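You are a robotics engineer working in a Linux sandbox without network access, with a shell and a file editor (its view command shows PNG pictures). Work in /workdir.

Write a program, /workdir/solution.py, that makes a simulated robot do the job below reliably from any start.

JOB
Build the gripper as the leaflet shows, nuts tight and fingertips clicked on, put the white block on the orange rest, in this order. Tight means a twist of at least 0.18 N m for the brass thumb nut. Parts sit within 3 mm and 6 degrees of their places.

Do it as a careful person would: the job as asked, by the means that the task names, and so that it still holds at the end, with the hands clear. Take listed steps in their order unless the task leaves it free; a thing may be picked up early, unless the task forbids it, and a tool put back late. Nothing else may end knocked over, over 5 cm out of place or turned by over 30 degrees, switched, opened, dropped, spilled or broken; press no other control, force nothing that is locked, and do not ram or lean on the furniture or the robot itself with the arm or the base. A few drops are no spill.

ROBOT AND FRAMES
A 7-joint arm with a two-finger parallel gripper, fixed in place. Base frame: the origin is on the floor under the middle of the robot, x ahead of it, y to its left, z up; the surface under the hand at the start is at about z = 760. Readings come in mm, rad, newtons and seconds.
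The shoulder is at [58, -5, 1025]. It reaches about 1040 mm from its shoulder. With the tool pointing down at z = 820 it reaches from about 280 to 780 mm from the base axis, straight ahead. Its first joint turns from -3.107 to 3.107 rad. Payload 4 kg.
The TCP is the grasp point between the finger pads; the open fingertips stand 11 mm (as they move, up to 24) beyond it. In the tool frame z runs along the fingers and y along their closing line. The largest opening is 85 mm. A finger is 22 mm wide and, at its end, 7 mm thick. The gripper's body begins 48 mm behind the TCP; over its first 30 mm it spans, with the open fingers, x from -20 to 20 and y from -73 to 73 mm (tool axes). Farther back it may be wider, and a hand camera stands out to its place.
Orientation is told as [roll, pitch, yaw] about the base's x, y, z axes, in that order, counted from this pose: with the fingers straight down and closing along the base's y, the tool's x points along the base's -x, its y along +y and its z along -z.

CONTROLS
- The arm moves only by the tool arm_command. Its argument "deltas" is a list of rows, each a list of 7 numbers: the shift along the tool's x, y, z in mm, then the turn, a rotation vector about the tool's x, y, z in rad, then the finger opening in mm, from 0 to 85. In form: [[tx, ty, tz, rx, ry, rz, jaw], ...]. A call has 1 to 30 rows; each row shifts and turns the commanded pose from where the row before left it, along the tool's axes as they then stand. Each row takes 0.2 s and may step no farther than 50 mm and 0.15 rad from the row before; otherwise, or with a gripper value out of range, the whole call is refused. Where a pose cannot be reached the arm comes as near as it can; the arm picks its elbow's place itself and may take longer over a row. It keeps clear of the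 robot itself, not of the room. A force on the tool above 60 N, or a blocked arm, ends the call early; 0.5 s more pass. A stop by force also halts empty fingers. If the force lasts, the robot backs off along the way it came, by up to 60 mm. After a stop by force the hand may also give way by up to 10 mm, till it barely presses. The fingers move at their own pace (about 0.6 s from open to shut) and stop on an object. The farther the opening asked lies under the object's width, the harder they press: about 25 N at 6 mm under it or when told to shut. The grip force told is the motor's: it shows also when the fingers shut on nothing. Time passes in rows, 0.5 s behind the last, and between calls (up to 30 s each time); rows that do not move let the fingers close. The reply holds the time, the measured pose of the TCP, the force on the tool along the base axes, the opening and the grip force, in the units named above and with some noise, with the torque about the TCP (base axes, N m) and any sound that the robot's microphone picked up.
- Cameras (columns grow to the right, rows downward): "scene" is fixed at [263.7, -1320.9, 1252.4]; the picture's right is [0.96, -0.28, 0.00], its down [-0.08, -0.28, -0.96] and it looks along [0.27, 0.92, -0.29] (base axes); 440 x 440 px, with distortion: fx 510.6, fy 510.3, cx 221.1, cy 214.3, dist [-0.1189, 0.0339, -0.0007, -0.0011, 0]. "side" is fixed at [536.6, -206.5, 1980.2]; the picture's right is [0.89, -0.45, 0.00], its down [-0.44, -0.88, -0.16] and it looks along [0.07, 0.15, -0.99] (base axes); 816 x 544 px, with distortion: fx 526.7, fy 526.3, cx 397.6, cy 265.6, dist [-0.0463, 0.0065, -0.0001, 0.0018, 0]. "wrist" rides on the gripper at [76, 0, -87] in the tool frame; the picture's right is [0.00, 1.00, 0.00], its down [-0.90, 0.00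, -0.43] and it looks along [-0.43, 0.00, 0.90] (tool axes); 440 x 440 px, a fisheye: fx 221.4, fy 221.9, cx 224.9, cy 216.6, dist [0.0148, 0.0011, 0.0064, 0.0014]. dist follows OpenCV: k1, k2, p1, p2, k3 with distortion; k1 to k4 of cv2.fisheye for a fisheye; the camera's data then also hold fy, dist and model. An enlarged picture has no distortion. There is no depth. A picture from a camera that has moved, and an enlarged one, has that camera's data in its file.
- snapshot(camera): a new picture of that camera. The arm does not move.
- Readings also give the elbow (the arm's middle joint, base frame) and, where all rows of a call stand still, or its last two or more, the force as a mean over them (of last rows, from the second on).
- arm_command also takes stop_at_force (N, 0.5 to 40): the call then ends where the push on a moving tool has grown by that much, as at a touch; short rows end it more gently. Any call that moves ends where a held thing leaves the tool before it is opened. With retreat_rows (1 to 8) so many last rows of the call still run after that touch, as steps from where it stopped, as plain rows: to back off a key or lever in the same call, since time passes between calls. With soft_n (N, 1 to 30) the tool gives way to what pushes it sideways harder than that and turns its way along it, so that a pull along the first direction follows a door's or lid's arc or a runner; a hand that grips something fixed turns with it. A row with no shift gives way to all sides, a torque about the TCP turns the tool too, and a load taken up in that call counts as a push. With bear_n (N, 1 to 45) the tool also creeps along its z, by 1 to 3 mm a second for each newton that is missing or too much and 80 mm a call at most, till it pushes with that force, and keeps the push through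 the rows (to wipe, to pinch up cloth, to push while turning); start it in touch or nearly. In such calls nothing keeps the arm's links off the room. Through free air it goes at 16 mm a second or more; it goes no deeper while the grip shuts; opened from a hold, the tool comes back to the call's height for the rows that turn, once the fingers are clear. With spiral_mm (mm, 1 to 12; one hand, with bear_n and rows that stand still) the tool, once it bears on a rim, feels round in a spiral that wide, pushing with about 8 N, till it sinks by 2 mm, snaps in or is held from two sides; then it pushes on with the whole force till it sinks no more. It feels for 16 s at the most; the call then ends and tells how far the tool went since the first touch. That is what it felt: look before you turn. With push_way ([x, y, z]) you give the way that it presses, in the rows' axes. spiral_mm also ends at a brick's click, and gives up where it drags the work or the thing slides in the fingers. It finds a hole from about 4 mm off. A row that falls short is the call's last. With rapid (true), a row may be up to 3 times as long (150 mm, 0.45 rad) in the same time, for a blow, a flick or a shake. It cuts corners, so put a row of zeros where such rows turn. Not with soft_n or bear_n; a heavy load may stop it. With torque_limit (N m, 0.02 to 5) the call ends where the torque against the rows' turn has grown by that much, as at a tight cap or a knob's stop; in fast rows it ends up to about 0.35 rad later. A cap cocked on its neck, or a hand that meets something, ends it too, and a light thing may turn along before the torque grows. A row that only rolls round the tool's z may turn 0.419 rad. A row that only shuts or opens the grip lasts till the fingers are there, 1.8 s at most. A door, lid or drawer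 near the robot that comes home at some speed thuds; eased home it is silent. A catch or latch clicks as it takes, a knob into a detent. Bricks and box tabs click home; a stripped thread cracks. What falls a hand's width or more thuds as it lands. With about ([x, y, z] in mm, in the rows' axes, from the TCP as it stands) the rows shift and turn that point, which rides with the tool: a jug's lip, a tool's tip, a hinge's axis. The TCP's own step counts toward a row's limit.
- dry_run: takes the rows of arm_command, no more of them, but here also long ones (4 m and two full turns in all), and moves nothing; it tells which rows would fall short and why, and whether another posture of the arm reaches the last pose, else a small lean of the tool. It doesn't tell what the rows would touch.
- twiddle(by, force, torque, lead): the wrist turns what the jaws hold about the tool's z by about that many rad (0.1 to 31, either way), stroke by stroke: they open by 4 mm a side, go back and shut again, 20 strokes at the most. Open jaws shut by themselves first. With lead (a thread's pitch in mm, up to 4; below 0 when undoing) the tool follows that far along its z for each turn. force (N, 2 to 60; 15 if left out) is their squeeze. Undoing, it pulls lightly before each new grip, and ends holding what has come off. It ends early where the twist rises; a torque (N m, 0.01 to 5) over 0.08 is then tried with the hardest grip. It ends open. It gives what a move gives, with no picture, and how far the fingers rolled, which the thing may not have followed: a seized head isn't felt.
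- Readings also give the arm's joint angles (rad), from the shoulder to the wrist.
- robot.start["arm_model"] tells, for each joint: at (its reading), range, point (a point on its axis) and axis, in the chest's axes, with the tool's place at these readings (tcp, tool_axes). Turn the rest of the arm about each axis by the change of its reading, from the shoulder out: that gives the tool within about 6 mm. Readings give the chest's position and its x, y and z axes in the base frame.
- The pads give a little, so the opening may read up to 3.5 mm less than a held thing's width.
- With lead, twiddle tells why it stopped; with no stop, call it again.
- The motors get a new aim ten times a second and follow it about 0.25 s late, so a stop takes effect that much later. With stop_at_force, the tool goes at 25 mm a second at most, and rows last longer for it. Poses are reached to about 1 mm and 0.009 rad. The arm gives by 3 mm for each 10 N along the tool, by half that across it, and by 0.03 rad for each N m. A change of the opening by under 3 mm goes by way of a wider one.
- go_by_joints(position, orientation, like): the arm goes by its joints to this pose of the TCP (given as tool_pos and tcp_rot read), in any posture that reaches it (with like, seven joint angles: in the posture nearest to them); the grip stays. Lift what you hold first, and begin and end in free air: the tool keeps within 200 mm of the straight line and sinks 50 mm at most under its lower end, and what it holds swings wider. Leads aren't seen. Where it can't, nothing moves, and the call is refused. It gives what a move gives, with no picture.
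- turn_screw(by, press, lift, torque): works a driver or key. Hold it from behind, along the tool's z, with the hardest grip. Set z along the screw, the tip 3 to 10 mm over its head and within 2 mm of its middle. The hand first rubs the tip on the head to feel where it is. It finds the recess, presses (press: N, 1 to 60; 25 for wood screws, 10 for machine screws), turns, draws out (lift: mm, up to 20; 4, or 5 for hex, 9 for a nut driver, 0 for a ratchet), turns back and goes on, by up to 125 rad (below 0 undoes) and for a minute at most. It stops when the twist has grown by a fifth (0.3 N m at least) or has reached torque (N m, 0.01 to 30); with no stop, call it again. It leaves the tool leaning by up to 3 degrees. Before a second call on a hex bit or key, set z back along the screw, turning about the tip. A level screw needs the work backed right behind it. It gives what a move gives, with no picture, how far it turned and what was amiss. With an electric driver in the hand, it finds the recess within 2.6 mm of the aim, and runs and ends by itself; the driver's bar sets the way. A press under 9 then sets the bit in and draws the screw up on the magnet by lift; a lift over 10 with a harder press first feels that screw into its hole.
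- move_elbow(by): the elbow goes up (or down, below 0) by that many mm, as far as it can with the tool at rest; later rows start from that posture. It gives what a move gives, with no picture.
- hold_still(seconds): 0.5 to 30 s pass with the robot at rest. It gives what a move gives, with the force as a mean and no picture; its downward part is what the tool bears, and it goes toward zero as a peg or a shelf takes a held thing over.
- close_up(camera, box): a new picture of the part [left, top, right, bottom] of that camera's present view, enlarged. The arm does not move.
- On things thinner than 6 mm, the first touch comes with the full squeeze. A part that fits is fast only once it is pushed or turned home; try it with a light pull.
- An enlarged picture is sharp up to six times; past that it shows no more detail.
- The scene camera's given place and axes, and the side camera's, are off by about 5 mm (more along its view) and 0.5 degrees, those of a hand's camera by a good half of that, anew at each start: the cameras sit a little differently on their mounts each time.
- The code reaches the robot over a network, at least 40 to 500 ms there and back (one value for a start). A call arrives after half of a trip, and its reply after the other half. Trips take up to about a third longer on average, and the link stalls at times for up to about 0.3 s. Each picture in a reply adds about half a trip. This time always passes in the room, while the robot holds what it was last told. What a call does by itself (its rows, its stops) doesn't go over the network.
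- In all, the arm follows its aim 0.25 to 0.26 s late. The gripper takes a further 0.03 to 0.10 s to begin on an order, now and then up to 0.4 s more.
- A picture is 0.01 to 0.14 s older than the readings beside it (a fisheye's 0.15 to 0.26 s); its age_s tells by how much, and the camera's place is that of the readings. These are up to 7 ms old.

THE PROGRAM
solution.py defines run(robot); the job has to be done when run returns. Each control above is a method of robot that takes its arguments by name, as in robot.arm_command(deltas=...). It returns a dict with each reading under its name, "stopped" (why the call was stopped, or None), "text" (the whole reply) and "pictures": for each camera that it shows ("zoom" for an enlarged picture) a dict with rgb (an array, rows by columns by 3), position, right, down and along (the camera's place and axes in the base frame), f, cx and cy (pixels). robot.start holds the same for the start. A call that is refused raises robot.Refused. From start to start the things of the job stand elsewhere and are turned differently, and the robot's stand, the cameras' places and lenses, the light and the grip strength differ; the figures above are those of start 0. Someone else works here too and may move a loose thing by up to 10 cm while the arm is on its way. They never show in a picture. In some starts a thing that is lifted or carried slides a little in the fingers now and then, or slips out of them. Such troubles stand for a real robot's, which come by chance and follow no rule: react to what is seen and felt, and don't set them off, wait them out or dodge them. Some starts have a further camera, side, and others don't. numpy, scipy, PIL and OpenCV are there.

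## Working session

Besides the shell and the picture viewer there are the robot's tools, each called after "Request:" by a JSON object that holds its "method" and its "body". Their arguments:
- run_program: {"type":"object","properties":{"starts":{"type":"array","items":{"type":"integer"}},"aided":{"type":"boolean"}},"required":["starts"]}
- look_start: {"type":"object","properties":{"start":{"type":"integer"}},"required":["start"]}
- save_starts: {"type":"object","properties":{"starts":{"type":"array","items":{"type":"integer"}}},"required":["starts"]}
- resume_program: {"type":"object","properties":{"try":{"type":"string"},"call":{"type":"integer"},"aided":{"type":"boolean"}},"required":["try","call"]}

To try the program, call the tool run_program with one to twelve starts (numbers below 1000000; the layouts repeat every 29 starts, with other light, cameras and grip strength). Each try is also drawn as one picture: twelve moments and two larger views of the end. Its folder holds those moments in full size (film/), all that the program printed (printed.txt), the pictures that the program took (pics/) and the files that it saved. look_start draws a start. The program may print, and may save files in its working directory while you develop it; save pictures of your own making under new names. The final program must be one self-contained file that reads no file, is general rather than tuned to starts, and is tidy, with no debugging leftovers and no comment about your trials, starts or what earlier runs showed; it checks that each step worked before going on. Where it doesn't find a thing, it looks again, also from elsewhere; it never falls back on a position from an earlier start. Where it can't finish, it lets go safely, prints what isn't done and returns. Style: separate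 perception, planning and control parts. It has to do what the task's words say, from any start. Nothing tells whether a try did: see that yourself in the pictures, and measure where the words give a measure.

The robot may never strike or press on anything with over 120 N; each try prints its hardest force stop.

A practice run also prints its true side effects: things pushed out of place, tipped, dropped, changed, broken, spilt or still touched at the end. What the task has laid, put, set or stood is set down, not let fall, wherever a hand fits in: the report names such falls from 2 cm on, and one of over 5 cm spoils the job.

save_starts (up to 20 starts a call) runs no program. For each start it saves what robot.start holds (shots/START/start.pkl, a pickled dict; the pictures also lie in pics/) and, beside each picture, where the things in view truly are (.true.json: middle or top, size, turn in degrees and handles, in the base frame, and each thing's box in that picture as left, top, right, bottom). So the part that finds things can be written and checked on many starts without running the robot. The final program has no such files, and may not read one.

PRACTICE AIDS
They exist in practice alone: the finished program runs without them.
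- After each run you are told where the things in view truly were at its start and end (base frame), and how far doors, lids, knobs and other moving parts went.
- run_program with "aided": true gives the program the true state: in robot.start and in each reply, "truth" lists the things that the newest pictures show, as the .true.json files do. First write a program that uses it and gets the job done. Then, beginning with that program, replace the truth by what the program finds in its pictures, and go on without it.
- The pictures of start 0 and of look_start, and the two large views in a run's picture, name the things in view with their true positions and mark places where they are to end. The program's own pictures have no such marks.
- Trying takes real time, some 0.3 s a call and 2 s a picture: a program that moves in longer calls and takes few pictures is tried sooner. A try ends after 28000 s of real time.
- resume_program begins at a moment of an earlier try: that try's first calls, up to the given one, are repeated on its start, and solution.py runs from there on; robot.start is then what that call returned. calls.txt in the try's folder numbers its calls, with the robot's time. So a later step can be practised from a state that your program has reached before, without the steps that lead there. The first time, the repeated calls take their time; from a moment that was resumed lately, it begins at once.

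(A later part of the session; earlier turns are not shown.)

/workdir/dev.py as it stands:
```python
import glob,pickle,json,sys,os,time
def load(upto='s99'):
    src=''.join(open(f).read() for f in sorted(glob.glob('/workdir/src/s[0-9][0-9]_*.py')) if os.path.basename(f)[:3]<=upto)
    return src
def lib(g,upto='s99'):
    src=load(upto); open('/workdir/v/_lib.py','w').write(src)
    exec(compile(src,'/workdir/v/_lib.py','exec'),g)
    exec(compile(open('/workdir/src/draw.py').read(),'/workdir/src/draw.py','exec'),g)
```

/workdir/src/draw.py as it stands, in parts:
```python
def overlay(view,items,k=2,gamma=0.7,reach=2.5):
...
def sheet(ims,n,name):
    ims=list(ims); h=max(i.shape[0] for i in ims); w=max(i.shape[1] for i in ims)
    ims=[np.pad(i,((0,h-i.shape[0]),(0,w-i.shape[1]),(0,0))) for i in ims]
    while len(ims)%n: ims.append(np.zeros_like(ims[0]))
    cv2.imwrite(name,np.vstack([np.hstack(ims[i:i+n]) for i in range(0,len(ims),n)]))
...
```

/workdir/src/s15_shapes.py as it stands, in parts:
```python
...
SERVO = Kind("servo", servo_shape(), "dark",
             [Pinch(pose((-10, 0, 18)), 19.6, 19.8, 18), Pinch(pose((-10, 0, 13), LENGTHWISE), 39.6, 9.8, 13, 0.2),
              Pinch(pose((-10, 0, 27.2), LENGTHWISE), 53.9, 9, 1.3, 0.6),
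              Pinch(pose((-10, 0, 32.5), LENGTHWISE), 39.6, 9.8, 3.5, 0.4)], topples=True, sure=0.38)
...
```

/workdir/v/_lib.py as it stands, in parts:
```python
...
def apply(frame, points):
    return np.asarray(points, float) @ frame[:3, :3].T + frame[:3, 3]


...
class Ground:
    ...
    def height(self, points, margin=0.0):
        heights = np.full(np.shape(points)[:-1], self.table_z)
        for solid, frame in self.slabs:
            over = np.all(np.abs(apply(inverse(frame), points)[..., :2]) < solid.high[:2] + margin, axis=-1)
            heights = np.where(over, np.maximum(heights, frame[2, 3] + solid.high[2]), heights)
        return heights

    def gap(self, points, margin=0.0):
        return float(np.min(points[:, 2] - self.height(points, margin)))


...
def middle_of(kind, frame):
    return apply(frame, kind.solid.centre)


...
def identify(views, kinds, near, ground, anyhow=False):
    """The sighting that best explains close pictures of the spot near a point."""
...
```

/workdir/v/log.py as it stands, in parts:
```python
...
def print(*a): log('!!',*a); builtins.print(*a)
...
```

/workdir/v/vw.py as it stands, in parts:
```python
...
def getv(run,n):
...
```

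Request:
{"method": "run_program", "body": {"starts": [13,14,18,21,23,24,25,26,28,6,15,16], "aided": true}}

```text
start 13: the program ran to its end; ended at 1613 s after 753 calls; force stops 0; side effects: none; picture: runs/027_start13/film.png
truly, at the start (base frame, mm): gripper jig middle [465.0, 90.0, 802.0], turned -90.0 degrees; gripper servo middle [377.0, 585.0, 783.0], turned 76.0 degrees; gear arm middle [360.0, 490.0, 780.0], turned 179.0 degrees; finger link middle [310.0, 249.0, 770.0], turned -40.0 degrees; gripper finger middle [515.0, -418.0, 768.0], turned 154.0 degrees; nylon spacer middle [349.0, -77.0, 770.0], turned 178.0 degrees; gear arm middle [471.0, 558.0, 770.0], turned 1.0 degrees; finger link middle [546.0, 312.0, 776.0], turned -73.0 degrees; gripper finger middle [417.0, -172.0, 778.0], turned -40.0 degrees; nylon spacer middle [327.0, -211.0, 780.0], turned -43.0 degrees; gear cover middle [333.0, -320.0, 774.0], turned -96.0 degrees; fingertip middle [534.0, -221.0, 778.0], turned -64.0 degrees; brass thumb nut middle [301.0, 34.0, 767.0], turned 135.0 degrees; fingertip middle [515.0, -118.0, 778.0], turned -25.0 degrees; brass thumb nut middle [357.0, 87.0, 767.0], turned -132.0 degrees; white block middle [726.0, 251.0, 883.0]
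truly, at the end (base frame, mm): gripper jig middle [465.0, 90.0, 802.0], turned -90.0 degrees; gripper servo middle [483.0, 174.0, 797.0], turned -90.0 degrees; gear arm middle [494.0, 146.0, 822.0], turned -51.0 degrees; finger link middle [439.0, 110.0, 823.0], turned -130.0 degrees; gripper finger middle [506.0, 72.0, 829.0], turned -89.0 degrees; nylon spacer middle [428.0, 211.0, 810.0], turned 102.0 degrees; gear arm middle [435.0, 146.0, 823.0], turned -130.0 degrees; finger link middle [491.0, 110.0, 823.0], turned -50.0 degrees; gripper finger middle [424.0, 73.0, 829.0], turned -90.0 degrees; nylon spacer middle [502.0, 212.0, 810.0], turned -138.0 degrees; gear cover middle [465.0, 173.0, 824.0], turned -90.0 degrees; fingertip middle [494.0, 33.0, 837.0], turned -90.0 degrees; brass thumb nut middle [428.0, 211.0, 842.0], turned -135.0 degrees; fingertip middle [437.0, 34.0, 837.0], turned -90.0 degrees; brass thumb nut middle [502.0, 211.0, 842.0], turned -37.0 degrees; white block middle [466.0, 8.0, 836.0]
Setback in fitting the spacer: the arm was stopped on its way.
The gripper is built and the block is on its rest.

start 14: the program ran to its end; ended at 1390 s after 732 calls; force stops 0; side effects: none; picture: runs/027_start14/film.png
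truly, at the start (base frame, mm): gripper jig middle [515.0, 140.0, 802.0], turned -90.0 degrees; gripper servo middle [522.0, 424.0, 793.0], turned 160.0 degrees; gear arm middle [391.0, 432.0, 780.0], turned -80.0 degrees; finger link middle [569.0, 518.0, 780.0], turned 83.0 degrees; gripper finger middle [406.0, -187.0, 778.0], turned 11.0 degrees; nylon spacer middle [531.0, -80.0, 780.0], turned 49.0 degrees; gear arm middle [387.0, 586.0, 780.0], turned 67.0 degrees; finger link middle [536.0, 337.0, 780.0], turned -81.0 degrees; gripper finger middle [381.0, -297.0, 778.0], turned 34.0 degrees; nylon spacer middle [596.0, -215.0, 768.0], turned -89.0 degrees; gear cover middle [583.0, -382.0, 764.0], turned -38.0 degrees; fingertip middle [366.0, -107.0, 775.0], turned 179.0 degrees; brass thumb nut middle [389.0, 221.0, 767.0], turned 89.0 degrees; fingertip middle [408.0, 66.0, 769.0], turned -107.0 degrees; brass thumb nut middle [473.0, 613.0, 767.0], turned 41.0 degrees; white block middle [740.0, 303.0, 883.0]
truly, at the end (base frame, mm): gripper jig middle [515.0, 140.0, 802.0], turned -90.0 degrees; gripper servo middle [533.0, 224.0, 797.0], turned -90.0 degrees; gear arm middle [544.0, 196.0, 822.0], turned -51.0 degrees; finger link middle [488.0, 161.0, 823.0], turned -131.0 degrees; gripper finger middle [556.0, 122.0, 829.0], turned -90.0 degrees; nylon spacer middle [552.0, 262.0, 810.0], turned 28.0 degrees; gear arm middle [485.0, 196.0, 823.0], turned -131.0 degrees; finger link middle [541.0, 160.0, 823.0], turned -51.0 degrees; gripper finger middle [473.0, 122.0, 829.0], turned -90.0 degrees; nylon spacer middle [478.0, 262.0, 810.0], turned -47.0 degrees; gear cover middle [515.0, 223.0, 824.0], turned -90.0 degrees; fingertip middle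 [485.0, 84.0, 838.0], turned -90.0 degrees; brass thumb nut middle [478.0, 261.0, 842.0], turned 79.0 degrees; fingertip middle [544.0, 83.0, 837.0], turned 90.0 degrees; brass thumb nut middle [552.0, 261.0, 842.0], turned -74.0 degrees; white block middle [515.0, 58.0, 836.0]
Setback in fitting the link: it is no longer where it was seen.
Setback in fitting the link: it is no longer where it was seen.
Setback in fitting the spacer: the fingers did not get a good hold of it.
The gripper is built and the block is on its rest.

start 18: the program ran to its end; ended at 1113 s after 614 calls; force stops 0; side effects: none; picture: runs/027_start18/film.png
truly, at the start (base frame, mm): gripper jig middle [448.0, 92.0, 802.0], turned -94.0 degrees; gripper servo middle [566.0, 375.0, 770.0], turned 141.0 degrees; gear arm middle [492.0, 434.0, 780.0], turned -175.0 degrees; finger link middle [514.0, 525.0, 780.0], turned -174.0 degrees; gripper finger middle [492.0, -213.0, 778.0], turned -93.0 degrees; nylon spacer middle [423.0, -307.0, 780.0], turned 153.0 degrees; gear arm middle [441.0, 333.0, 780.0], turned -159.0 degrees; finger link middle [316.0, 391.0, 777.0], turned 110.0 degrees; gripper finger middle [427.0, -166.0, 778.0], turned -88.0 degrees; nylon spacer middle [376.0, -192.0, 780.0], turned -148.0 degrees; gear cover middle [404.0, -398.0, 770.0], turned -84.0 degrees; fingertip middle [555.0, -266.0, 769.0], turned 87.0 degrees; brass thumb nut middle [306.0, 470.0, 767.0], turned 164.0 degrees; fingertip middle [320.0, 35.0, 769.0], turned 37.0 degrees; brass thumb nut middle [472.0, 565.0, 767.0], turned -81.0 degrees; white block middle [669.0, 237.0, 883.0]
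truly, at the end (base frame, mm): gripper jig middle [448.0, 92.0, 802.0], turned -94.0 degrees; gripper servo middle [472.0, 173.0, 797.0], turned -95.0 degrees; gear arm middle [481.0, 145.0, 822.0], turned -54.0 degrees; finger link middle [422.0, 113.0, 823.0], turned -134.0 degrees; gripper finger middle [487.0, 70.0, 829.0], turned -95.0 degrees; nylon spacer middle [493.0, 210.0, 810.0], turned -143.0 degrees; gear arm middle [422.0, 149.0, 823.0], turned -133.0 degrees; finger link middle [475.0, 110.0, 823.0], turned -55.0 degrees; gripper finger middle [405.0, 76.0, 829.0], turned -95.0 degrees; nylon spacer middle [420.0, 215.0, 810.0], turned 36.0 degrees; gear cover middle [454.0, 174.0, 824.0], turned -94.0 degrees; fingertip middle [414.0, 36.0, 837.0], turned 85.0 degrees; brass thumb nut middle [420.0, 215.0, 842.0], turned -103.0 degrees; fingertip middle [472.0, 32.0, 837.0], turned 86.0 degrees; brass thumb nut middle [494.0, 210.0, 842.0], turned -66.0 degrees; white block middle [440.0, 9.0, 836.0]
The gripper is built and the block is on its rest.

start 21: the program ran to its end; ended at 1386 s after 691 calls; force stops 0; side effects: none; picture: runs/027_start21/film.png
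truly, at the start (base frame, mm): gripper jig middle [465.0, 40.0, 802.0], turned -90.0 degrees; gripper servo middle [578.0, 266.0, 770.0], turned 63.0 degrees; gear arm middle [532.0, 473.0, 778.0], turned 40.0 degrees; finger link middle [301.0, 156.0, 770.0], turned -109.0 degrees; gripper finger middle [522.0, -247.0, 778.0], turned -80.0 degrees; nylon spacer middle [345.0, -244.0, 780.0], turned -123.0 degrees; gear arm middle [529.0, 360.0, 780.0], turned -5.0 degrees; finger link middle [390.0, 385.0, 780.0], turned -128.0 degrees; gripper finger middle [476.0, -478.0, 774.0], turned -106.0 degrees; nylon spacer middle [554.0, -356.0, 770.0], turned 93.0 degrees; gear cover middle [350.0, -373.0, 774.0], turned 34.0 degrees; fingertip middle [339.0, 69.0, 769.0], turned -62.0 degrees; brass thumb nut middle [342.0, -40.0, 767.0], turned -100.0 degrees; fingertip middle [445.0, -265.0, 778.0], turned -1.0 degrees; brass thumb nut middle [308.0, 538.0, 767.0], turned 153.0 degrees; white block middle [696.0, 182.0, 883.0]
truly, at the end (base frame, mm): gripper jig middle [465.0, 40.0, 802.0], turned -90.0 degrees; gripper servo middle [484.0, 124.0, 797.0], turned -90.0 degrees; gear arm middle [495.0, 96.0, 822.0], turned -51.0 degrees; finger link middle [491.0, 60.0, 823.0], turned -50.0 degrees; gripper finger middle [506.0, 22.0, 829.0], turned -90.0 degrees; nylon spacer middle [428.0, 161.0, 810.0], turned 157.0 degrees; gear arm middle [435.0, 95.0, 823.0], turned -130.0 degrees; finger link middle [439.0, 60.0, 823.0], turned -130.0 degrees; gripper finger middle [424.0, 22.0, 829.0], turned -89.0 degrees; nylon spacer middle [503.0, 160.0, 810.0], turned -137.0 degrees; gear cover middle [465.0, 122.0, 824.0], turned -90.0 degrees; fingertip middle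 [494.0, -17.0, 838.0], turned -90.0 degrees; brass thumb nut middle [502.0, 161.0, 842.0], turned -96.0 degrees; fingertip middle [437.0, -17.0, 837.0], turned 90.0 degrees; brass thumb nut middle [428.0, 161.0, 842.0], turned 138.0 degrees; white block middle [466.0, -41.0, 836.0]
Setback in fitting the servo: it is no longer where it was seen.
Setback in fitting the servo: it is no longer where it was seen.
Setback in fitting the servo: it is no longer where it was seen.
Setback in fitting the servo: it is no longer where it was seen.
Setback in fitting the servo: it is no longer where it was seen.
Setback in fitting the servo: it is no longer where it was seen.
Setback in fitting the servo: it is no longer where it was seen.
The gripper is built and the block is on its rest.

start 23: the program ran to its end; ended at 1417 s after 822 calls; force stops 0; side effects: none; picture: runs/027_start23/film.png
truly, at the start (base frame, mm): gripper jig middle [565.0, 90.0, 802.0], turned -90.0 degrees; gripper servo middle [670.0, 489.0, 770.0], turned 114.0 degrees; gear arm middle [623.0, 573.0, 770.0], turned -10.0 degrees; finger link middle [584.0, 277.0, 780.0], turned 138.0 degrees; gripper finger middle [464.0, -146.0, 778.0], turned -75.0 degrees; nylon spacer middle [612.0, -420.0, 770.0], turned 118.0 degrees; gear arm middle [405.0, 184.0, 770.0], turned 87.0 degrees; finger link middle [438.0, 261.0, 770.0], turned 3.0 degrees; gripper finger middle [650.0, -314.0, 776.0], turned -176.0 degrees; nylon spacer middle [553.0, -244.0, 780.0], turned -71.0 degrees; gear cover middle [422.0, -297.0, 774.0], turned -111.0 degrees; fingertip middle [550.0, -298.0, 778.0], turned 27.0 degrees; brass thumb nut middle [469.0, 393.0, 777.0], turned -26.0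 degrees; fingertip middle [562.0, -401.0, 769.0], turned -105.0 degrees; brass thumb nut middle [401.0, 512.0, 767.0], turned 125.0 degrees; white block middle [772.0, 234.0, 883.0]
truly, at the end (base frame, mm): gripper jig middle [565.0, 90.0, 802.0], turned -90.0 degrees; gripper servo middle [582.0, 174.0, 797.0], turned -89.0 degrees; gear arm middle [594.0, 146.0, 822.0], turned -50.0 degrees; finger link middle [538.0, 110.0, 823.0], turned -130.0 degrees; gripper finger middle [605.0, 72.0, 829.0], turned -89.0 degrees; nylon spacer middle [601.0, 212.0, 810.0], turned -27.0 degrees; gear arm middle [535.0, 146.0, 823.0], turned -130.0 degrees; finger link middle [591.0, 110.0, 823.0], turned -50.0 degrees; gripper finger middle [524.0, 72.0, 829.0], turned -90.0 degrees; nylon spacer middle [527.0, 212.0, 810.0], turned 112.0 degrees; gear cover middle [564.0, 173.0, 824.0], turned -90.0 degrees; fingertip middle [594.0, 33.0, 837.0], turned -90.0 degrees; brass thumb nut middle [527.0, 211.0, 842.0], turned 147.0 degrees; fingertip middle [536.0, 33.0, 837.0], turned 90.0 degrees; brass thumb nut middle [601.0, 211.0, 842.0], turned 52.0 degrees; white block middle [566.0, 9.0, 836.0]
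Setback in fitting the link: the arm did not get where it was sent.
Setback in fitting the link: the arm did not get where it was sent.
Setback in fitting the link: the arm was stopped on its way.
Setback in fitting the fingertip: the arm was stopped on its way.
The gripper is built and the block is on its rest.

start 24: the program ran to its end; ended at 1410 s after 764 calls; force stops 0; side effects: none; picture: runs/027_start24/film.png
truly, at the start (base frame, mm): gripper jig middle [518.0, 78.0, 802.0], turned -95.0 degrees; gripper servo middle [535.0, 283.0, 793.0], turned -101.0 degrees; gear arm middle [600.0, 314.0, 770.0], turned -102.0 degrees; finger link middle [367.0, 259.0, 770.0], turned -18.0 degrees; gripper finger middle [598.0, -356.0, 778.0], turned -99.0 degrees; nylon spacer middle [351.0, -292.0, 770.0], turned 170.0 degrees; gear arm middle [403.0, 579.0, 770.0], turned -158.0 degrees; finger link middle [385.0, 467.0, 780.0], turned 41.0 degrees; gripper finger middle [481.0, -165.0, 778.0], turned -89.0 degrees; nylon spacer middle [532.0, -388.0, 768.0], turned -9.0 degrees; gear cover middle [437.0, -287.0, 774.0], turned 91.0 degrees; fingertip middle [518.0, -281.0, 778.0], turned 101.0 degrees; brass thumb nut middle [390.0, 182.0, 767.0], turned 73.0 degrees; fingertip middle [583.0, -253.0, 778.0], turned 160.0 degrees; brass thumb nut middle [534.0, 402.0, 777.0], turned -117.0 degrees; white block middle [747.0, 209.0, 883.0]
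truly, at the end (base frame, mm): gripper jig middle [519.0, 78.0, 802.0], turned -95.0 degrees; gripper servo middle [545.0, 159.0, 797.0], turned -95.0 degrees; gear arm middle [553.0, 130.0, 822.0], turned -57.0 degrees; finger link middle [547.0, 95.0, 823.0], turned -56.0 degrees; gripper finger middle [557.0, 56.0, 829.0], turned -95.0 degrees; nylon spacer middle [568.0, 195.0, 810.0], turned 81.0 degrees; gear arm middle [494.0, 136.0, 823.0], turned -135.0 degrees; finger link middle [494.0, 100.0, 823.0], turned -135.0 degrees; gripper finger middle [476.0, 63.0, 829.0], turned -95.0 degrees; nylon spacer middle [493.0, 202.0, 810.0], turned 158.0 degrees; gear cover middle [527.0, 160.0, 824.0], turned -95.0 degrees; fingertip middle [484.0, 23.0, 837.0], turned 85.0 degrees; brass thumb nut middle [567.0, 195.0, 842.0], turned -2.0 degrees; fingertip middle [542.0, 18.0, 837.0], turned 85.0 degrees; brass thumb nut middle [493.0, 202.0, 842.0], turned 40.0 degrees; white block middle [511.0, -4.0, 836.0]
Setback in fitting the spacer: the arm was stopped on its way.
Setback in fitting the thumb nut: it is no longer where it was seen.
Setback in fitting the fingertip: the arm was stopped on its way.
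Setback in fitting the white block: it does not sit right.
The gripper is built and the block is on its rest.

start 25: the program ran to its end; ended at 1188 s after 642 calls; force stops 0; side effects: none; picture: runs/027_start25/film.png
truly, at the start (base frame, mm): gripper jig middle [415.0, 90.0, 802.0], turned -90.0 degrees; gripper servo middle [395.0, 427.0, 793.0], turned 44.0 degrees; gear arm middle [501.0, 520.0, 770.0], turned 111.0 degrees; finger link middle [385.0, 506.0, 780.0], turned 120.0 degrees; gripper finger middle [447.0, -161.0, 778.0], turned -90.0 degrees; nylon spacer middle [314.0, -37.0, 770.0], turned 136.0 degrees; gear arm middle [261.0, 455.0, 777.0], turned -118.0 degrees; finger link middle [408.0, 608.0, 775.0], turned 165.0 degrees; gripper finger middle [373.0, -161.0, 778.0], turned -90.0 degrees; nylon spacer middle [505.0, -142.0, 768.0], turned -91.0 degrees; gear cover middle [283.0, -281.0, 774.0], turned -103.0 degrees; fingertip middle [402.0, -369.0, 775.0], turned 63.0 degrees; brass thumb nut middle [269.0, 183.0, 767.0], turned -133.0 degrees; fingertip middle [502.0, -323.0, 769.0], turned -89.0 degrees; brass thumb nut middle [491.0, 373.0, 777.0], turned -1.0 degrees; white block middle [677.0, 229.0, 883.0]
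truly, at the end (base frame, mm): gripper jig middle [415.0, 90.0, 802.0], turned -90.0 degrees; gripper servo middle [432.0, 172.0, 797.0], turned -90.0 degrees; gear arm middle [444.0, 145.0, 822.0], turned -50.0 degrees; finger link middle [441.0, 110.0, 823.0], turned -50.0 degrees; gripper finger middle [456.0, 72.0, 829.0], turned -90.0 degrees; nylon spacer middle [452.0, 212.0, 810.0], turned -132.0 degrees; gear arm middle [385.0, 145.0, 823.0], turned -129.0 degrees; finger link middle [388.0, 109.0, 823.0], turned -129.0 degrees; gripper finger middle [374.0, 72.0, 829.0], turned -91.0 degrees; nylon spacer middle [377.0, 211.0, 810.0], turned -114.0 degrees; gear cover middle [415.0, 172.0, 824.0], turned -90.0 degrees; fingertip middle [385.0, 33.0, 837.0], turned 90.0 degrees; brass thumb nut middle [452.0, 211.0, 842.0], turned 14.0 degrees; fingertip middle [443.0, 33.0, 837.0], turned -90.0 degrees; brass thumb nut middle [378.0, 211.0, 842.0], turned -80.0 degrees; white block middle [414.0, 8.0, 836.0]
The gripper is built and the block is on its rest.

start 26: the program ran to its end; ended at 3497 s after 1814 calls; force stops 0; side effects: carton was pushed out of place; usb lead was pushed out of place; picture: runs/027_start26/film.png
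truly, at the start (base frame, mm): gripper jig middle [429.0, 134.0, 802.0], turned -88.0 degrees; gripper servo middle [628.0, 549.0, 770.0], turned 118.0 degrees; gear arm middle [546.0, 445.0, 780.0], turned -30.0 degrees; finger link middle [449.0, 451.0, 780.0], turned -149.0 degrees; gripper finger middle [547.0, -111.0, 778.0], turned -90.0 degrees; nylon spacer middle [352.0, -167.0, 770.0], turned 177.0 degrees; gear arm middle [577.0, 114.0, 770.0], turned -68.0 degrees; finger link middle [468.0, 527.0, 780.0], turned 56.0 degrees; gripper finger middle [473.0, -111.0, 778.0], turned -90.0 degrees; nylon spacer middle [562.0, -218.0, 780.0], turned -144.0 degrees; gear cover middle [431.0, -271.0, 774.0], turned 89.0 degrees; fingertip middle [400.0, -113.0, 778.0], turned 120.0 degrees; brass thumb nut middle [569.0, 220.0, 767.0], turned -86.0 degrees; fingertip middle [567.0, -4.0, 769.0], turned 62.0 degrees; brass thumb nut middle [540.0, 601.0, 770.0], turned 167.0 degrees; white block middle [776.0, 267.0, 883.0]
truly, at the end (base frame, mm): gripper jig middle [429.0, 134.0, 802.0], turned -88.0 degrees; gripper servo middle [445.0, 217.0, 797.0], turned -88.0 degrees; gear arm middle [458.0, 190.0, 822.0], turned -48.0 degrees; finger link middle [456.0, 155.0, 823.0], turned -48.0 degrees; gripper finger middle [547.0, -111.0, 778.0], turned -90.0 degrees; nylon spacer middle [352.0, -167.0, 770.0], turned 177.0 degrees; gear arm middle [398.0, 188.0, 823.0], turned -128.0 degrees; finger link middle [438.0, 113.0, 780.0], turned 173.0 degrees; gripper finger middle [473.0, -111.0, 778.0], turned -90.0 degrees; nylon spacer middle [562.0, -218.0, 780.0], turned -144.0 degrees; gear cover middle [431.0, -271.0, 774.0], turned 89.0 degrees; fingertip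 middle [400.0, -113.0, 778.0], turned 120.0 degrees; brass thumb nut middle [569.0, 220.0, 767.0], turned -86.0 degrees; fingertip middle [567.0, -4.0, 769.0], turned 62.0 degrees; brass thumb nut middle [540.0, 601.0, 770.0], turned 167.0 degrees; white block middle [716.0, 670.0, 772.0]
Setback in fitting the servo: the arm was stopped on its way.
Setback in fitting the link: the arm was stopped on its way.
Setback in fitting the link: there is no place to look from.
Setback in fitting the link: there is no place to look from.
Setback in fitting the link: there is no place to look from.
Setback in fitting the link: there is no place to look from.
Setback in fitting the link: there is no place to look from.
Setback in fitting the link: the hand met something on its way down.
Setback in fitting the link: the hand met something on its way down.
Setback in fitting the link: the hand met something on its way down.
Setback in fitting the link: the hand met something on its way down.
Setback in fitting the link: the hand met something on its way down.
Setback in fitting the link: there is no place to look from.
Stopped: fitting the link did not work out.
Not done: the link is not fitted; the left finger is not fitted; the right finger is not fitted; the spacer is not fitted; the spacer is not fitted; the cover is not fitted; the thumb nut is not fitted; the thumb nut is not fitted; the fingertip is not fitted; the fingertip is not fitted; the white block is not fitted.

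start 28: the program ran to its end; ended at 1235 s after 498 calls; force stops 0; side effects: tray tipped; relay tipped; heat sink tipped; transformer tipped; tray motor tipped; fuse box tipped; picture: runs/027_start28/film.png
truly, at the start (base frame, mm): gripper jig middle [503.0, 93.0, 802.0], turned -88.0 degrees; gripper servo middle [539.0, 583.0, 783.0], turned 132.0 degrees; gear arm middle [584.0, 379.0, 781.0], turned -156.0 degrees; finger link middle [390.0, 507.0, 780.0], turned 24.0 degrees; gripper finger middle [536.0, -179.0, 778.0], turned -86.0 degrees; nylon spacer middle [470.0, -420.0, 770.0], turned 41.0 degrees; gear arm middle [373.0, 157.0, 770.0], turned -92.0 degrees; finger link middle [403.0, 572.0, 770.0], turned -50.0 degrees; gripper finger middle [364.0, -337.0, 773.0], turned -94.0 degrees; nylon spacer middle [574.0, -76.0, 770.0], turned -87.0 degrees; gear cover middle [497.0, -317.0, 774.0], turned -150.0 degrees; fingertip middle [401.0, -127.0, 778.0], turned -162.0 degrees; brass thumb nut middle [480.0, 374.0, 777.0], turned 27.0 degrees; fingertip middle [381.0, -23.0, 769.0], turned 152.0 degrees; brass thumb nut middle [599.0, 500.0, 767.0], turned -139.0 degrees; white block middle [737.0, 236.0, 883.0]
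truly, at the end (base frame, mm): gripper jig middle [503.0, 93.0, 802.0], turned -88.0 degrees; gripper servo middle [459.0, 463.0, 793.0], turned 20.0 degrees; gear arm middle [584.0, 379.0, 781.0], turned -156.0 degrees; finger link middle [390.0, 507.0, 780.0], turned 24.0 degrees; gripper finger middle [536.0, -179.0, 778.0], turned -86.0 degrees; nylon spacer middle [470.0, -420.0, 770.0], turned 41.0 degrees; gear arm middle [373.0, 157.0, 770.0], turned -92.0 degrees; finger link middle [403.0, 572.0, 770.0], turned -50.0 degrees; gripper finger middle [364.0, -337.0, 773.0], turned -94.0 degrees; nylon spacer middle [574.0, -76.0, 770.0], turned -87.0 degrees; gear cover middle [497.0, -317.0, 774.0], turned -150.0 degrees; fingertip middle [401.0, -127.0, 778.0], turned -162.0 degrees; brass thumb nut middle [480.0, 374.0, 777.0], turned 27.0 degrees; fingertip middle [381.0, -23.0, 769.0], turned 152.0 degrees; brass thumb nut middle [599.0, 500.0, 767.0], turned -139.0 degrees; white block middle [737.0, 236.0, 883.0]
Setback in fitting the servo: it is no longer where it was seen.
Setback in fitting the servo: it is no longer where it was seen.
Setback in fitting the servo: the fingers did not get a good hold of it.
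Setback in fitting the servo: there is no place to look from.
Setback in fitting the servo: the hand met something on its way down.
Setback in fitting the servo: the fingers did not get a good hold of it.
Setback in fitting the servo: the fingers did not get a good hold of it.
Setback in fitting the servo: the fingers did not get a good hold of it.
Setback in fitting the servo: the fingers did not get a good hold of it.
Setback in fitting the servo: the fingers did not get a good hold of it.
Setback in fitting the servo: the fingers did not get a good hold of it.
Setback in fitting the servo: the fingers did not get a good hold of it.
Stopped: fitting the servo did not work out.
Not done: the servo is not fitted; the gear arm with seven teeth is not fitted; the gear arm with six teeth is not fitted; the link is not fitted; the link is not fitted; the left finger is not fitted; the right finger is not fitted; the spacer is not fitted; the spacer is not fitted; the cover is not fitted; the thumb nut is not fitted; the thumb nut is not fitted; the fingertip is not fitted; the fingertip is not fitted; the white block is not fitted.

start 6: the program ran to its end; ended at 2163 s after 1047 calls; force stops 0; side effects: none; picture: runs/027_start6/film.png
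truly, at the start (base frame, mm): gripper jig middle [515.0, 140.0, 802.0], turned -90.0 degrees; gripper servo middle [635.0, 533.0, 770.0], turned 98.0 degrees; gear arm middle [600.0, 390.0, 777.0], turned 135.0 degrees; finger link middle [369.0, 553.0, 779.0], turned -25.0 degrees; gripper finger middle [362.0, -56.0, 774.0], turned 110.0 degrees; nylon spacer middle [572.0, -353.0, 770.0], turned 65.0 degrees; gear arm middle [487.0, 513.0, 780.0], turned 95.0 degrees; finger link middle [404.0, 288.0, 770.0], turned -113.0 degrees; gripper finger middle [489.0, -326.0, 768.0], turned 168.0 degrees; nylon spacer middle [456.0, -156.0, 780.0], turned -162.0 degrees; gear cover middle [428.0, -232.0, 774.0], turned 90.0 degrees; fingertip middle [507.0, -230.0, 778.0], turned 83.0 degrees; brass thumb nut middle [490.0, 385.0, 777.0], turned 44.0 degrees; fingertip middle [389.0, 40.0, 769.0], turned -120.0 degrees; brass thumb nut middle [592.0, 604.0, 767.0], turned 63.0 degrees; white block middle [752.0, 274.0, 883.0]
truly, at the end (base frame, mm): gripper jig middle [515.0, 140.0, 802.0], turned -90.0 degrees; gripper servo middle [533.0, 224.0, 797.0], turned -90.0 degrees; gear arm middle [545.0, 197.0, 822.0], turned -50.0 degrees; finger link middle [489.0, 160.0, 823.0], turned -130.0 degrees; gripper finger middle [556.0, 123.0, 829.0], turned -90.0 degrees; nylon spacer middle [552.0, 262.0, 810.0], turned -48.0 degrees; gear arm middle [485.0, 196.0, 823.0], turned -130.0 degrees; finger link middle [542.0, 160.0, 823.0], turned -50.0 degrees; gripper finger middle [475.0, 123.0, 829.0], turned -90.0 degrees; nylon spacer middle [478.0, 262.0, 810.0], turned -20.0 degrees; gear cover middle [515.0, 223.0, 824.0], turned -90.0 degrees; fingertip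 middle [507.0, -230.0, 778.0], turned 83.0 degrees; brass thumb nut middle [478.0, 261.0, 836.0], turned -46.0 degrees; fingertip middle [389.0, 40.0, 769.0], turned -120.0 degrees; brass thumb nut middle [552.0, 261.0, 842.0], turned -29.0 degrees; white block middle [752.0, 274.0, 883.0]
Setback in fitting the servo: it slipped out of the fingers.
Setback in fitting the servo: the arm did not get where it was sent.
Setback in fitting the left finger: it slipped out of the fingers.
Setback in fitting the left finger: the arm did not get where it was sent.
Setback in fitting the thumb nut: the arm was stopped on its way.
Setback in fitting the thumb nut: it does not sit right.
Setback in fitting the thumb nut: it does not sit right.
Setback in fitting the thumb nut: it does not sit right.
Setback in fitting the thumb nut: it does not sit right.
Setback in fitting the thumb nut: it does not sit right.
Setback in fitting the thumb nut: it does not sit right.
Setback in fitting the thumb nut: it does not sit right.
Setback in fitting the thumb nut: it does not sit right.
Setback in fitting the thumb nut: it does not sit right.
Setback in fitting the thumb nut: it does not sit right.
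Setback in fitting the thumb nut: it does not sit right.
Stopped: fitting the thumb nut did not work out.
Not done: the thumb nut is not fitted; the fingertip is not fitted; the fingertip is not fitted; the white block is not fitted.

start 15: the program ran to its end; ended at 1385 s after 727 calls; force stops 0; side effects: none; picture: runs/027_start15/film.png
truly, at the start (base frame, mm): gripper jig middle [415.0, 90.0, 802.0], turned -90.0 degrees; gripper servo middle [517.0, 468.0, 770.0], turned 109.0 degrees; gear arm middle [502.0, 547.0, 770.0], turned -78.0 degrees; finger link middle [268.0, 542.0, 770.0], turned -120.0 degrees; gripper finger middle [427.0, -169.0, 778.0], turned -86.0 degrees; nylon spacer middle [361.0, -93.0, 770.0], turned -155.0 degrees; gear arm middle [279.0, 234.0, 776.0], turned -107.0 degrees; finger link middle [376.0, 535.0, 780.0], turned 92.0 degrees; gripper finger middle [241.0, -65.0, 768.0], turned -50.0 degrees; nylon spacer middle [262.0, -389.0, 770.0], turned 66.0 degrees; gear cover middle [328.0, -245.0, 774.0], turned 24.0 degrees; fingertip middle [481.0, -252.0, 773.0], turned -86.0 degrees; brass thumb nut middle [415.0, 305.0, 777.0], turned -102.0 degrees; fingertip middle [268.0, 90.0, 769.0], turned -5.0 degrees; brass thumb nut middle [263.0, 462.0, 769.0], turned 146.0 degrees; white block middle [699.0, 216.0, 883.0]
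truly, at the end (base frame, mm): gripper jig middle [415.0, 90.0, 802.0], turned -90.0 degrees; gripper servo middle [433.0, 173.0, 797.0], turned -90.0 degrees; gear arm middle [445.0, 146.0, 822.0], turned -50.0 degrees; finger link middle [388.0, 110.0, 823.0], turned -130.0 degrees; gripper finger middle [456.0, 72.0, 829.0], turned -90.0 degrees; nylon spacer middle [452.0, 212.0, 810.0], turned -120.0 degrees; gear arm middle [385.0, 146.0, 823.0], turned -130.0 degrees; finger link middle [442.0, 110.0, 823.0], turned -50.0 degrees; gripper finger middle [374.0, 72.0, 829.0], turned -90.0 degrees; nylon spacer middle [377.0, 212.0, 810.0], turned 165.0 degrees; gear cover middle [416.0, 173.0, 824.0], turned -90.0 degrees; fingertip middle [386.0, 33.0, 837.0], turned -90.0 degrees; brass thumb nut middle [452.0, 211.0, 842.0], turned 66.0 degrees; fingertip middle [444.0, 34.0, 837.0], turned 89.0 degrees; brass thumb nut middle [378.0, 211.0, 842.0], turned 68.0 degrees; white block middle [415.0, 8.0, 836.0]
Setback in fitting the right finger: it is no longer where it was seen.
The gripper is built and the block is on its rest.

start 16: the program ran to its end; ended at 1220 s after 668 calls; force stops 0; side effects: none; picture: runs/027_start16/film.png
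truly, at the start (base frame, mm): gripper jig middle [465.0, 137.0, 802.0], turned -91.0 degrees; gripper servo middle [517.0, 511.0, 793.0], turned -134.0 degrees; gear arm middle [417.0, 420.0, 780.0], turned -157.0 degrees; finger link middle [477.0, 322.0, 780.0], turned 166.0 degrees; gripper finger middle [315.0, -17.0, 768.0], turned 92.0 degrees; nylon spacer middle [453.0, -109.0, 780.0], turned -92.0 degrees; gear arm middle [324.0, 526.0, 780.0], turned 103.0 degrees; finger link middle [393.0, 541.0, 780.0], turned -97.0 degrees; gripper finger middle [522.0, -222.0, 778.0], turned 161.0 degrees; nylon spacer middle [409.0, -102.0, 780.0], turned 100.0 degrees; gear cover middle [496.0, -388.0, 764.0], turned 25.0 degrees; fingertip middle [388.0, -337.0, 771.0], turned -153.0 degrees; brass thumb nut middle [543.0, 367.0, 773.0], turned 88.0 degrees; fingertip middle [301.0, -228.0, 769.0], turned -73.0 degrees; brass thumb nut middle [309.0, 387.0, 769.0], turned -23.0 degrees; white block middle [811.0, 264.0, 883.0]
truly, at the end (base frame, mm): gripper jig middle [465.0, 137.0, 802.0], turned -91.0 degrees; gripper servo middle [485.0, 220.0, 797.0], turned -92.0 degrees; gear arm middle [496.0, 192.0, 822.0], turned -51.0 degrees; finger link middle [439.0, 158.0, 823.0], turned -131.0 degrees; gripper finger middle [507.0, 119.0, 829.0], turned -90.0 degrees; nylon spacer middle [505.0, 258.0, 810.0], turned 146.0 degrees; gear arm middle [436.0, 193.0, 823.0], turned -131.0 degrees; finger link middle [493.0, 157.0, 823.0], turned -51.0 degrees; gripper finger middle [423.0, 119.0, 829.0], turned -91.0 degrees; nylon spacer middle [430.0, 259.0, 810.0], turned 3.0 degrees; gear cover middle [467.0, 219.0, 824.0], turned -91.0 degrees; fingertip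 middle [435.0, 80.0, 837.0], turned 89.0 degrees; brass thumb nut middle [431.0, 259.0, 842.0], turned 111.0 degrees; fingertip middle [494.0, 80.0, 837.0], turned 89.0 degrees; brass thumb nut middle [505.0, 258.0, 842.0], turned -113.0 degrees; white block middle [465.0, 57.0, 836.0]
Setback in fitting the spacer: the arm was stopped on its way.
Setback in fitting the thumb nut: the arm was stopped on its way.
Setback in fitting the fingertip: the arm was stopped on its way.
The gripper is built and the block is on its rest.
```

```bash
cd /workdir; grep -v "^survey\|^cal" runs/027_start28/log.txt | sed -n 1,62p | cut -c1-210
```

```text
STEP 0 servo call 53 clock 113 real 295 cpu 41
  id v17 servo g0.37 [ 538.  584.  792.] t0 err[-0.6  0.5  9.2] tilt0 2s
  id v19 servo g0.07 [ 295.  446.  796.] t85 err[-244.4 -137.1   13. ] tilt0 2s
  id v29 servo g0.36 [ 538.  584.  792.] t0 err[-0.7  0.7  9.2] tilt0 2s
  id v31 servo g0.05 [ 305.  443.  789.] t44 err[-233.6 -140.4    5.7] tilt0 2s
  id v33 servo g0.07 [ 302. -196.  806.] t83 err[-237.  -779.1   22.9] tilt0 2s
  id v49 servo g0.43 [ 538.  584.  788.] t179 err[-1.2  1.1  5.4] tilt0 1s
  to_seat None
  to_mat 1.3(g0.3 s0.6 e0.5) w40 o51/47 lean 53/38 0s
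!! Setback in fitting the servo: it is no longer where it was seen.
  id v53 servo g0.38 [ 538.  584.  792.] t0 err[-0.6  0.7  9.2] tilt0 1s
  to_seat None
  to_mat 1.0(g0.6 s0.2 e0.2) w54 o65/61 lean 15/15 1s
!! Setback in fitting the servo: it is no longer where it was seen.
  id v57 servo g0.41 [ 538.  584.  792.] t0 err[-0.9  0.6  9.2] tilt0 1s
  to_seat None
  to_mat 1.0(g0.6 s0.2 e0.2) w54 o65/61 lean 15/15 1s
  confirm v59 d[-0.1  2.2  0. ] r[-0.   0.  -0.3] err[-2.4 -1.   9.3] tilt0
!! Setback in fitting the servo: the fingers did not get a good hold of it.
  id v61 servo g0.36 [ 538.  584.  792.] t0 err[-0.1 -0.2  9.2] tilt0 1s
  id v63 servo g0.20 [ 904. -435.  800.] t78 err[  366.3 -1018.7    17. ] tilt0 1s
  id v65 servo g0.11 [ 315. -191.  794.] t75 err[-223.  -775.1   11.1] tilt0 2s
!! Setback in fitting the servo: there is no place to look from.
  id v67 servo g0.12 [ 319.    0.  783.] t104 err[-218.6 -583.7   -0.4] tilt0 1s
  id v69 servo g0.16 [ 320.  246.  817.] t83 err[-218.3 -338.1   34.2] tilt0 1s
  id v71 servo g0.26 [ 798.  605.  797.] t92 err[ 260.4   20.7   13.6] tilt0 1s
  id v73 servo g0.11 [ 877.  626.  793.] t64 err[ 339.3   42.4   10. ] tilt0 2s
   #242 go_by_j {} z890.4 F [-0.3  0.2  0.7] Tz -0.02 w85.3 g0  {'heard': 'thud, thud, thud, thud'}
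   #247 arm_com {'stop_at_force': 6} z866.4 F [-0.5 -1.2  0.1] Tz -0.01 w85.3 g0 stopped in row 4: FORCE; 
!! Setback in fitting the servo: the hand met something on its way down.
  id v76 servo g0.11 [ 610.  803.  796.] t90 err[  71.5  219.    13.3] tilt0 2s
  id v78 servo g0.11 [ 320.  208.  767.] t96 err[-217.6 -376.1  -15.6] tilt0 2s
  id v80 servo g0.10 [ 321.  424.  771.] t16 err[-217.4 -160.2  -12.3] tilt0 2s
  id v90 servo g0.37 [ 538.  584.  792.] t0 err[-0.1  0.2  9.2] tilt0 1s
  id v92 servo g0.13 [ 319.  448.  788.] t117 err[-218.7 -135.7    4.7] tilt0 2s
  id v94 servo g0.09 [ 320.  148.  776.] t121 err[-218.1 -435.6   -6.7] tilt0 1s
  id v96 servo g0.11 [ 284.  435.  801.] t35 err[-253.6 -148.7   18. ] tilt0 1s
  id v112 servo g0.36 [ 538.  584.  792.] t0 err[-0.2  0.1  9.2] tilt0 2s
  to_seat None
  to_mat 1.0(g0.7 s0.2 e0.2) w54 o65/61 lean 15/15 1s
  confirm v114 d[-0.1  2.4  0. ] r[-0.   0.   1.7] err[-1.9 -1.4  9.3] tilt0
  took w54.2 g30
  hand v115 g0.66 d [-0.  -0.2  0. ] r [-0.2  0.2 -0.3] err[-0.8  3.1  8.8] tilt0 aim d[-0.4 -0.1 -1.7] r[ 0.   0.1 -0.2]
   #379 arm_com {'stop_at_force': 2.5} z815.8 F [ 0.8  0.3  0.7] Tz 0.02 w54.2 g30 stopped in row 13: FORCE 
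  id v116 servo g0.64 [ 461.  463.  802.] t0 err[ 0.1  0.1  9.3] tilt0 2s
  to_seat 0.4(g-0.0 s0.0 e0.4) w20 o31/27 lean 0/0 1s
  confirm v118 d[-0.4  0.   0. ] r[ 0. -0.  0.] err[-0.4 -0.   9.3] tilt0
!! Setback in fitting the servo: the fingers did not get a good hold of it.
  id v120 servo g0.65 [ 461.  463.  802.] t0 err[ 0.3  0.9  9.3] tilt0 2s
  to_seat 0.7(g0.2 s0.0 e0.4) w20 o31/27 lean 0/0 2s
  confirm v122 d[-0.4 -0.1  0. ] r[ 0.  -0.   0.1] err[-0.1  0.7  9.3] tilt0
!! Setback in fitting the servo: the fingers did not get a good hold of it.
  id v124 servo g0.66 [ 461.  463.  802.] t0 err[ 0.2  0.4  9.3] tilt0 3s
  to_seat 0.7(g0.2 s0.0 e0.4) w20 o31/27 lean 0/0 2s
  confirm v126 d[-0.2 -0.   0. ] r[ 0.  -0.   0.1] err[-0.   0.3  9.3] tilt0
!! Setback in fitting the servo: the fingers did not get a good hold of it.
  id v128 servo g0.66 [ 461.  463.  802.] t0 err[ 0.3  0.5  9.3] tilt0 3s
  to_seat 2.6(g0.8 s0.6 e1.2) w40 o51/44 lean 0/0 10s
  confirm v130 d[-0.2 -0.4  0. ] r[ 0.  -0.  -0.2] err[ 0.3 -0.   9.3] tilt0
!! Setback in fitting the servo: the fingers did not get a good hold of it.
  id v132 servo g0.65 [ 460.  463.  802.] t0 err[-0.2 -0.1  9.3] tilt0 2s
  to_seat 1.4(g1.0 s0.0 e0.4) w20 o31/27 lean 0/0 13s
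```

View /workdir/runs/027_start28/film.png

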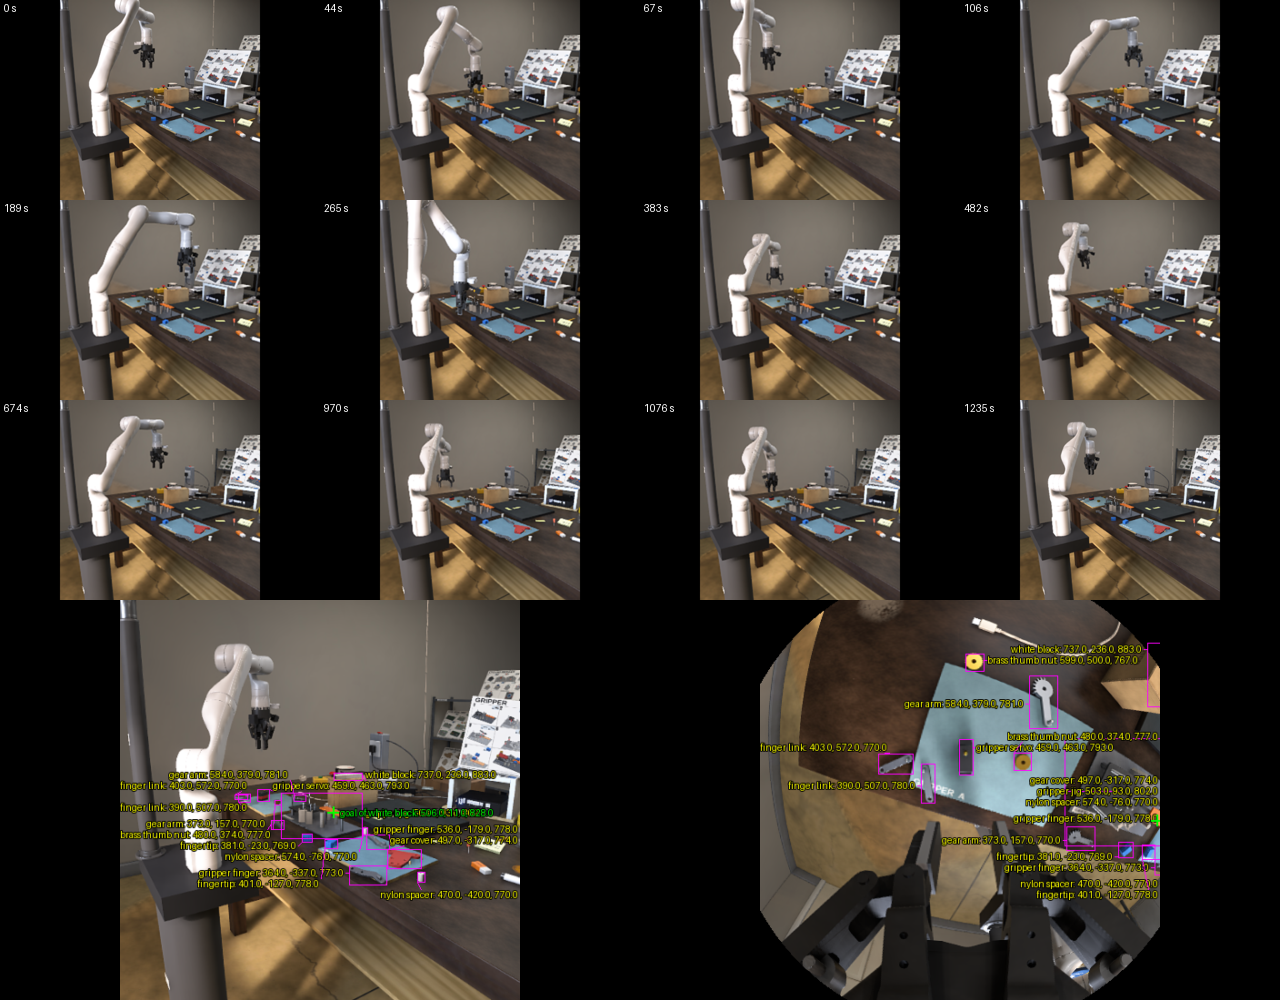

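```bash
cd /workdir; cat > v/k3.py <<'E'
from vw import *
ims=[]
for run,n,near in [('027_start28',17,(538,584,783)),('027_start28',116,(461,463,793))]:
    vs=[getv(run,n),getv(run,n+1)]; B=vs[0].B
    print([(s.high,f[:3,3]) for s,f in B.ground.slabs],B.ground.table_z,B.ground.height(np.array(near,float)))
    r=identify(vs,[SERVO],np.array(near,float),B.ground)
    print(r.grade,middle_of(SERVO,r.frame),B.ground.gap(apply(r.frame,SERVO.solid.corners),-1))
    for v in vs:
        im=overlay(v,[(SERVO.solid,r.frame)],k=1); ims.append(cv2.resize(im,(480,480)))
sheet(ims,4,'v/a.png')
E
./py v/k3.py; grep "^cal" runs/027_start28/log.txt; sed -n 1,14p runs/027_start28/aim.txt | tail -5 | cut -c1-150
```

```text
[(array([135., 105.,  10.]), array([480.1, 405.2, 769.4])), (array([135., 105.,  10.]), array([ 447.4, -249.2,  769.4])), (array([ 97. ,  38. , 115.2]), array([755.9, 228.3, 769.4]))] 769.392027967326 769.392027967326
0.3754052458552648 [538.4 583.5 792.2] -1.1465540410426911e-05
[(array([135., 105.,  10.]), array([480.1, 405.2, 769.4])), (array([135., 105.,  10.]), array([ 447.4, -249.2,  769.4])), (array([ 97. ,  38. , 115.2]), array([755.9, 228.3, 769.4]))] 769.392027967326 779.425103447441
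0.6447000236619658 [461.1 463.1 802.3] 0.00014631300462042418
cal [ 503.1   93.2  769.4] -87.84 [-0.4  3.6  1.7] [0.69, 0.66, 0.68, 0.76, 0.66]
cal [ 503.1   93.2  769.4] -87.84 [-0.4  3.6  1.7] [0.7, 0.66, 0.68, 0.76, 0.66]
14 arm_c  [-0.1 -0.6 -0.1] [ 0.   0.2 -0.1]
16 go_by  [ 0.   0.2  0.4] [-0.1  0.1 -0.1]
17 arm_c  [ 0.  -0.2 -0. ] [-0.   0.2  0. ]
19 arm_c  [ 0.  -0.1 -0. ] [-0.   0.2  0. ]
20 go_by  [ 0.1 -0.2 -0.6] [ 0.1 -0.1 -0.1]
```

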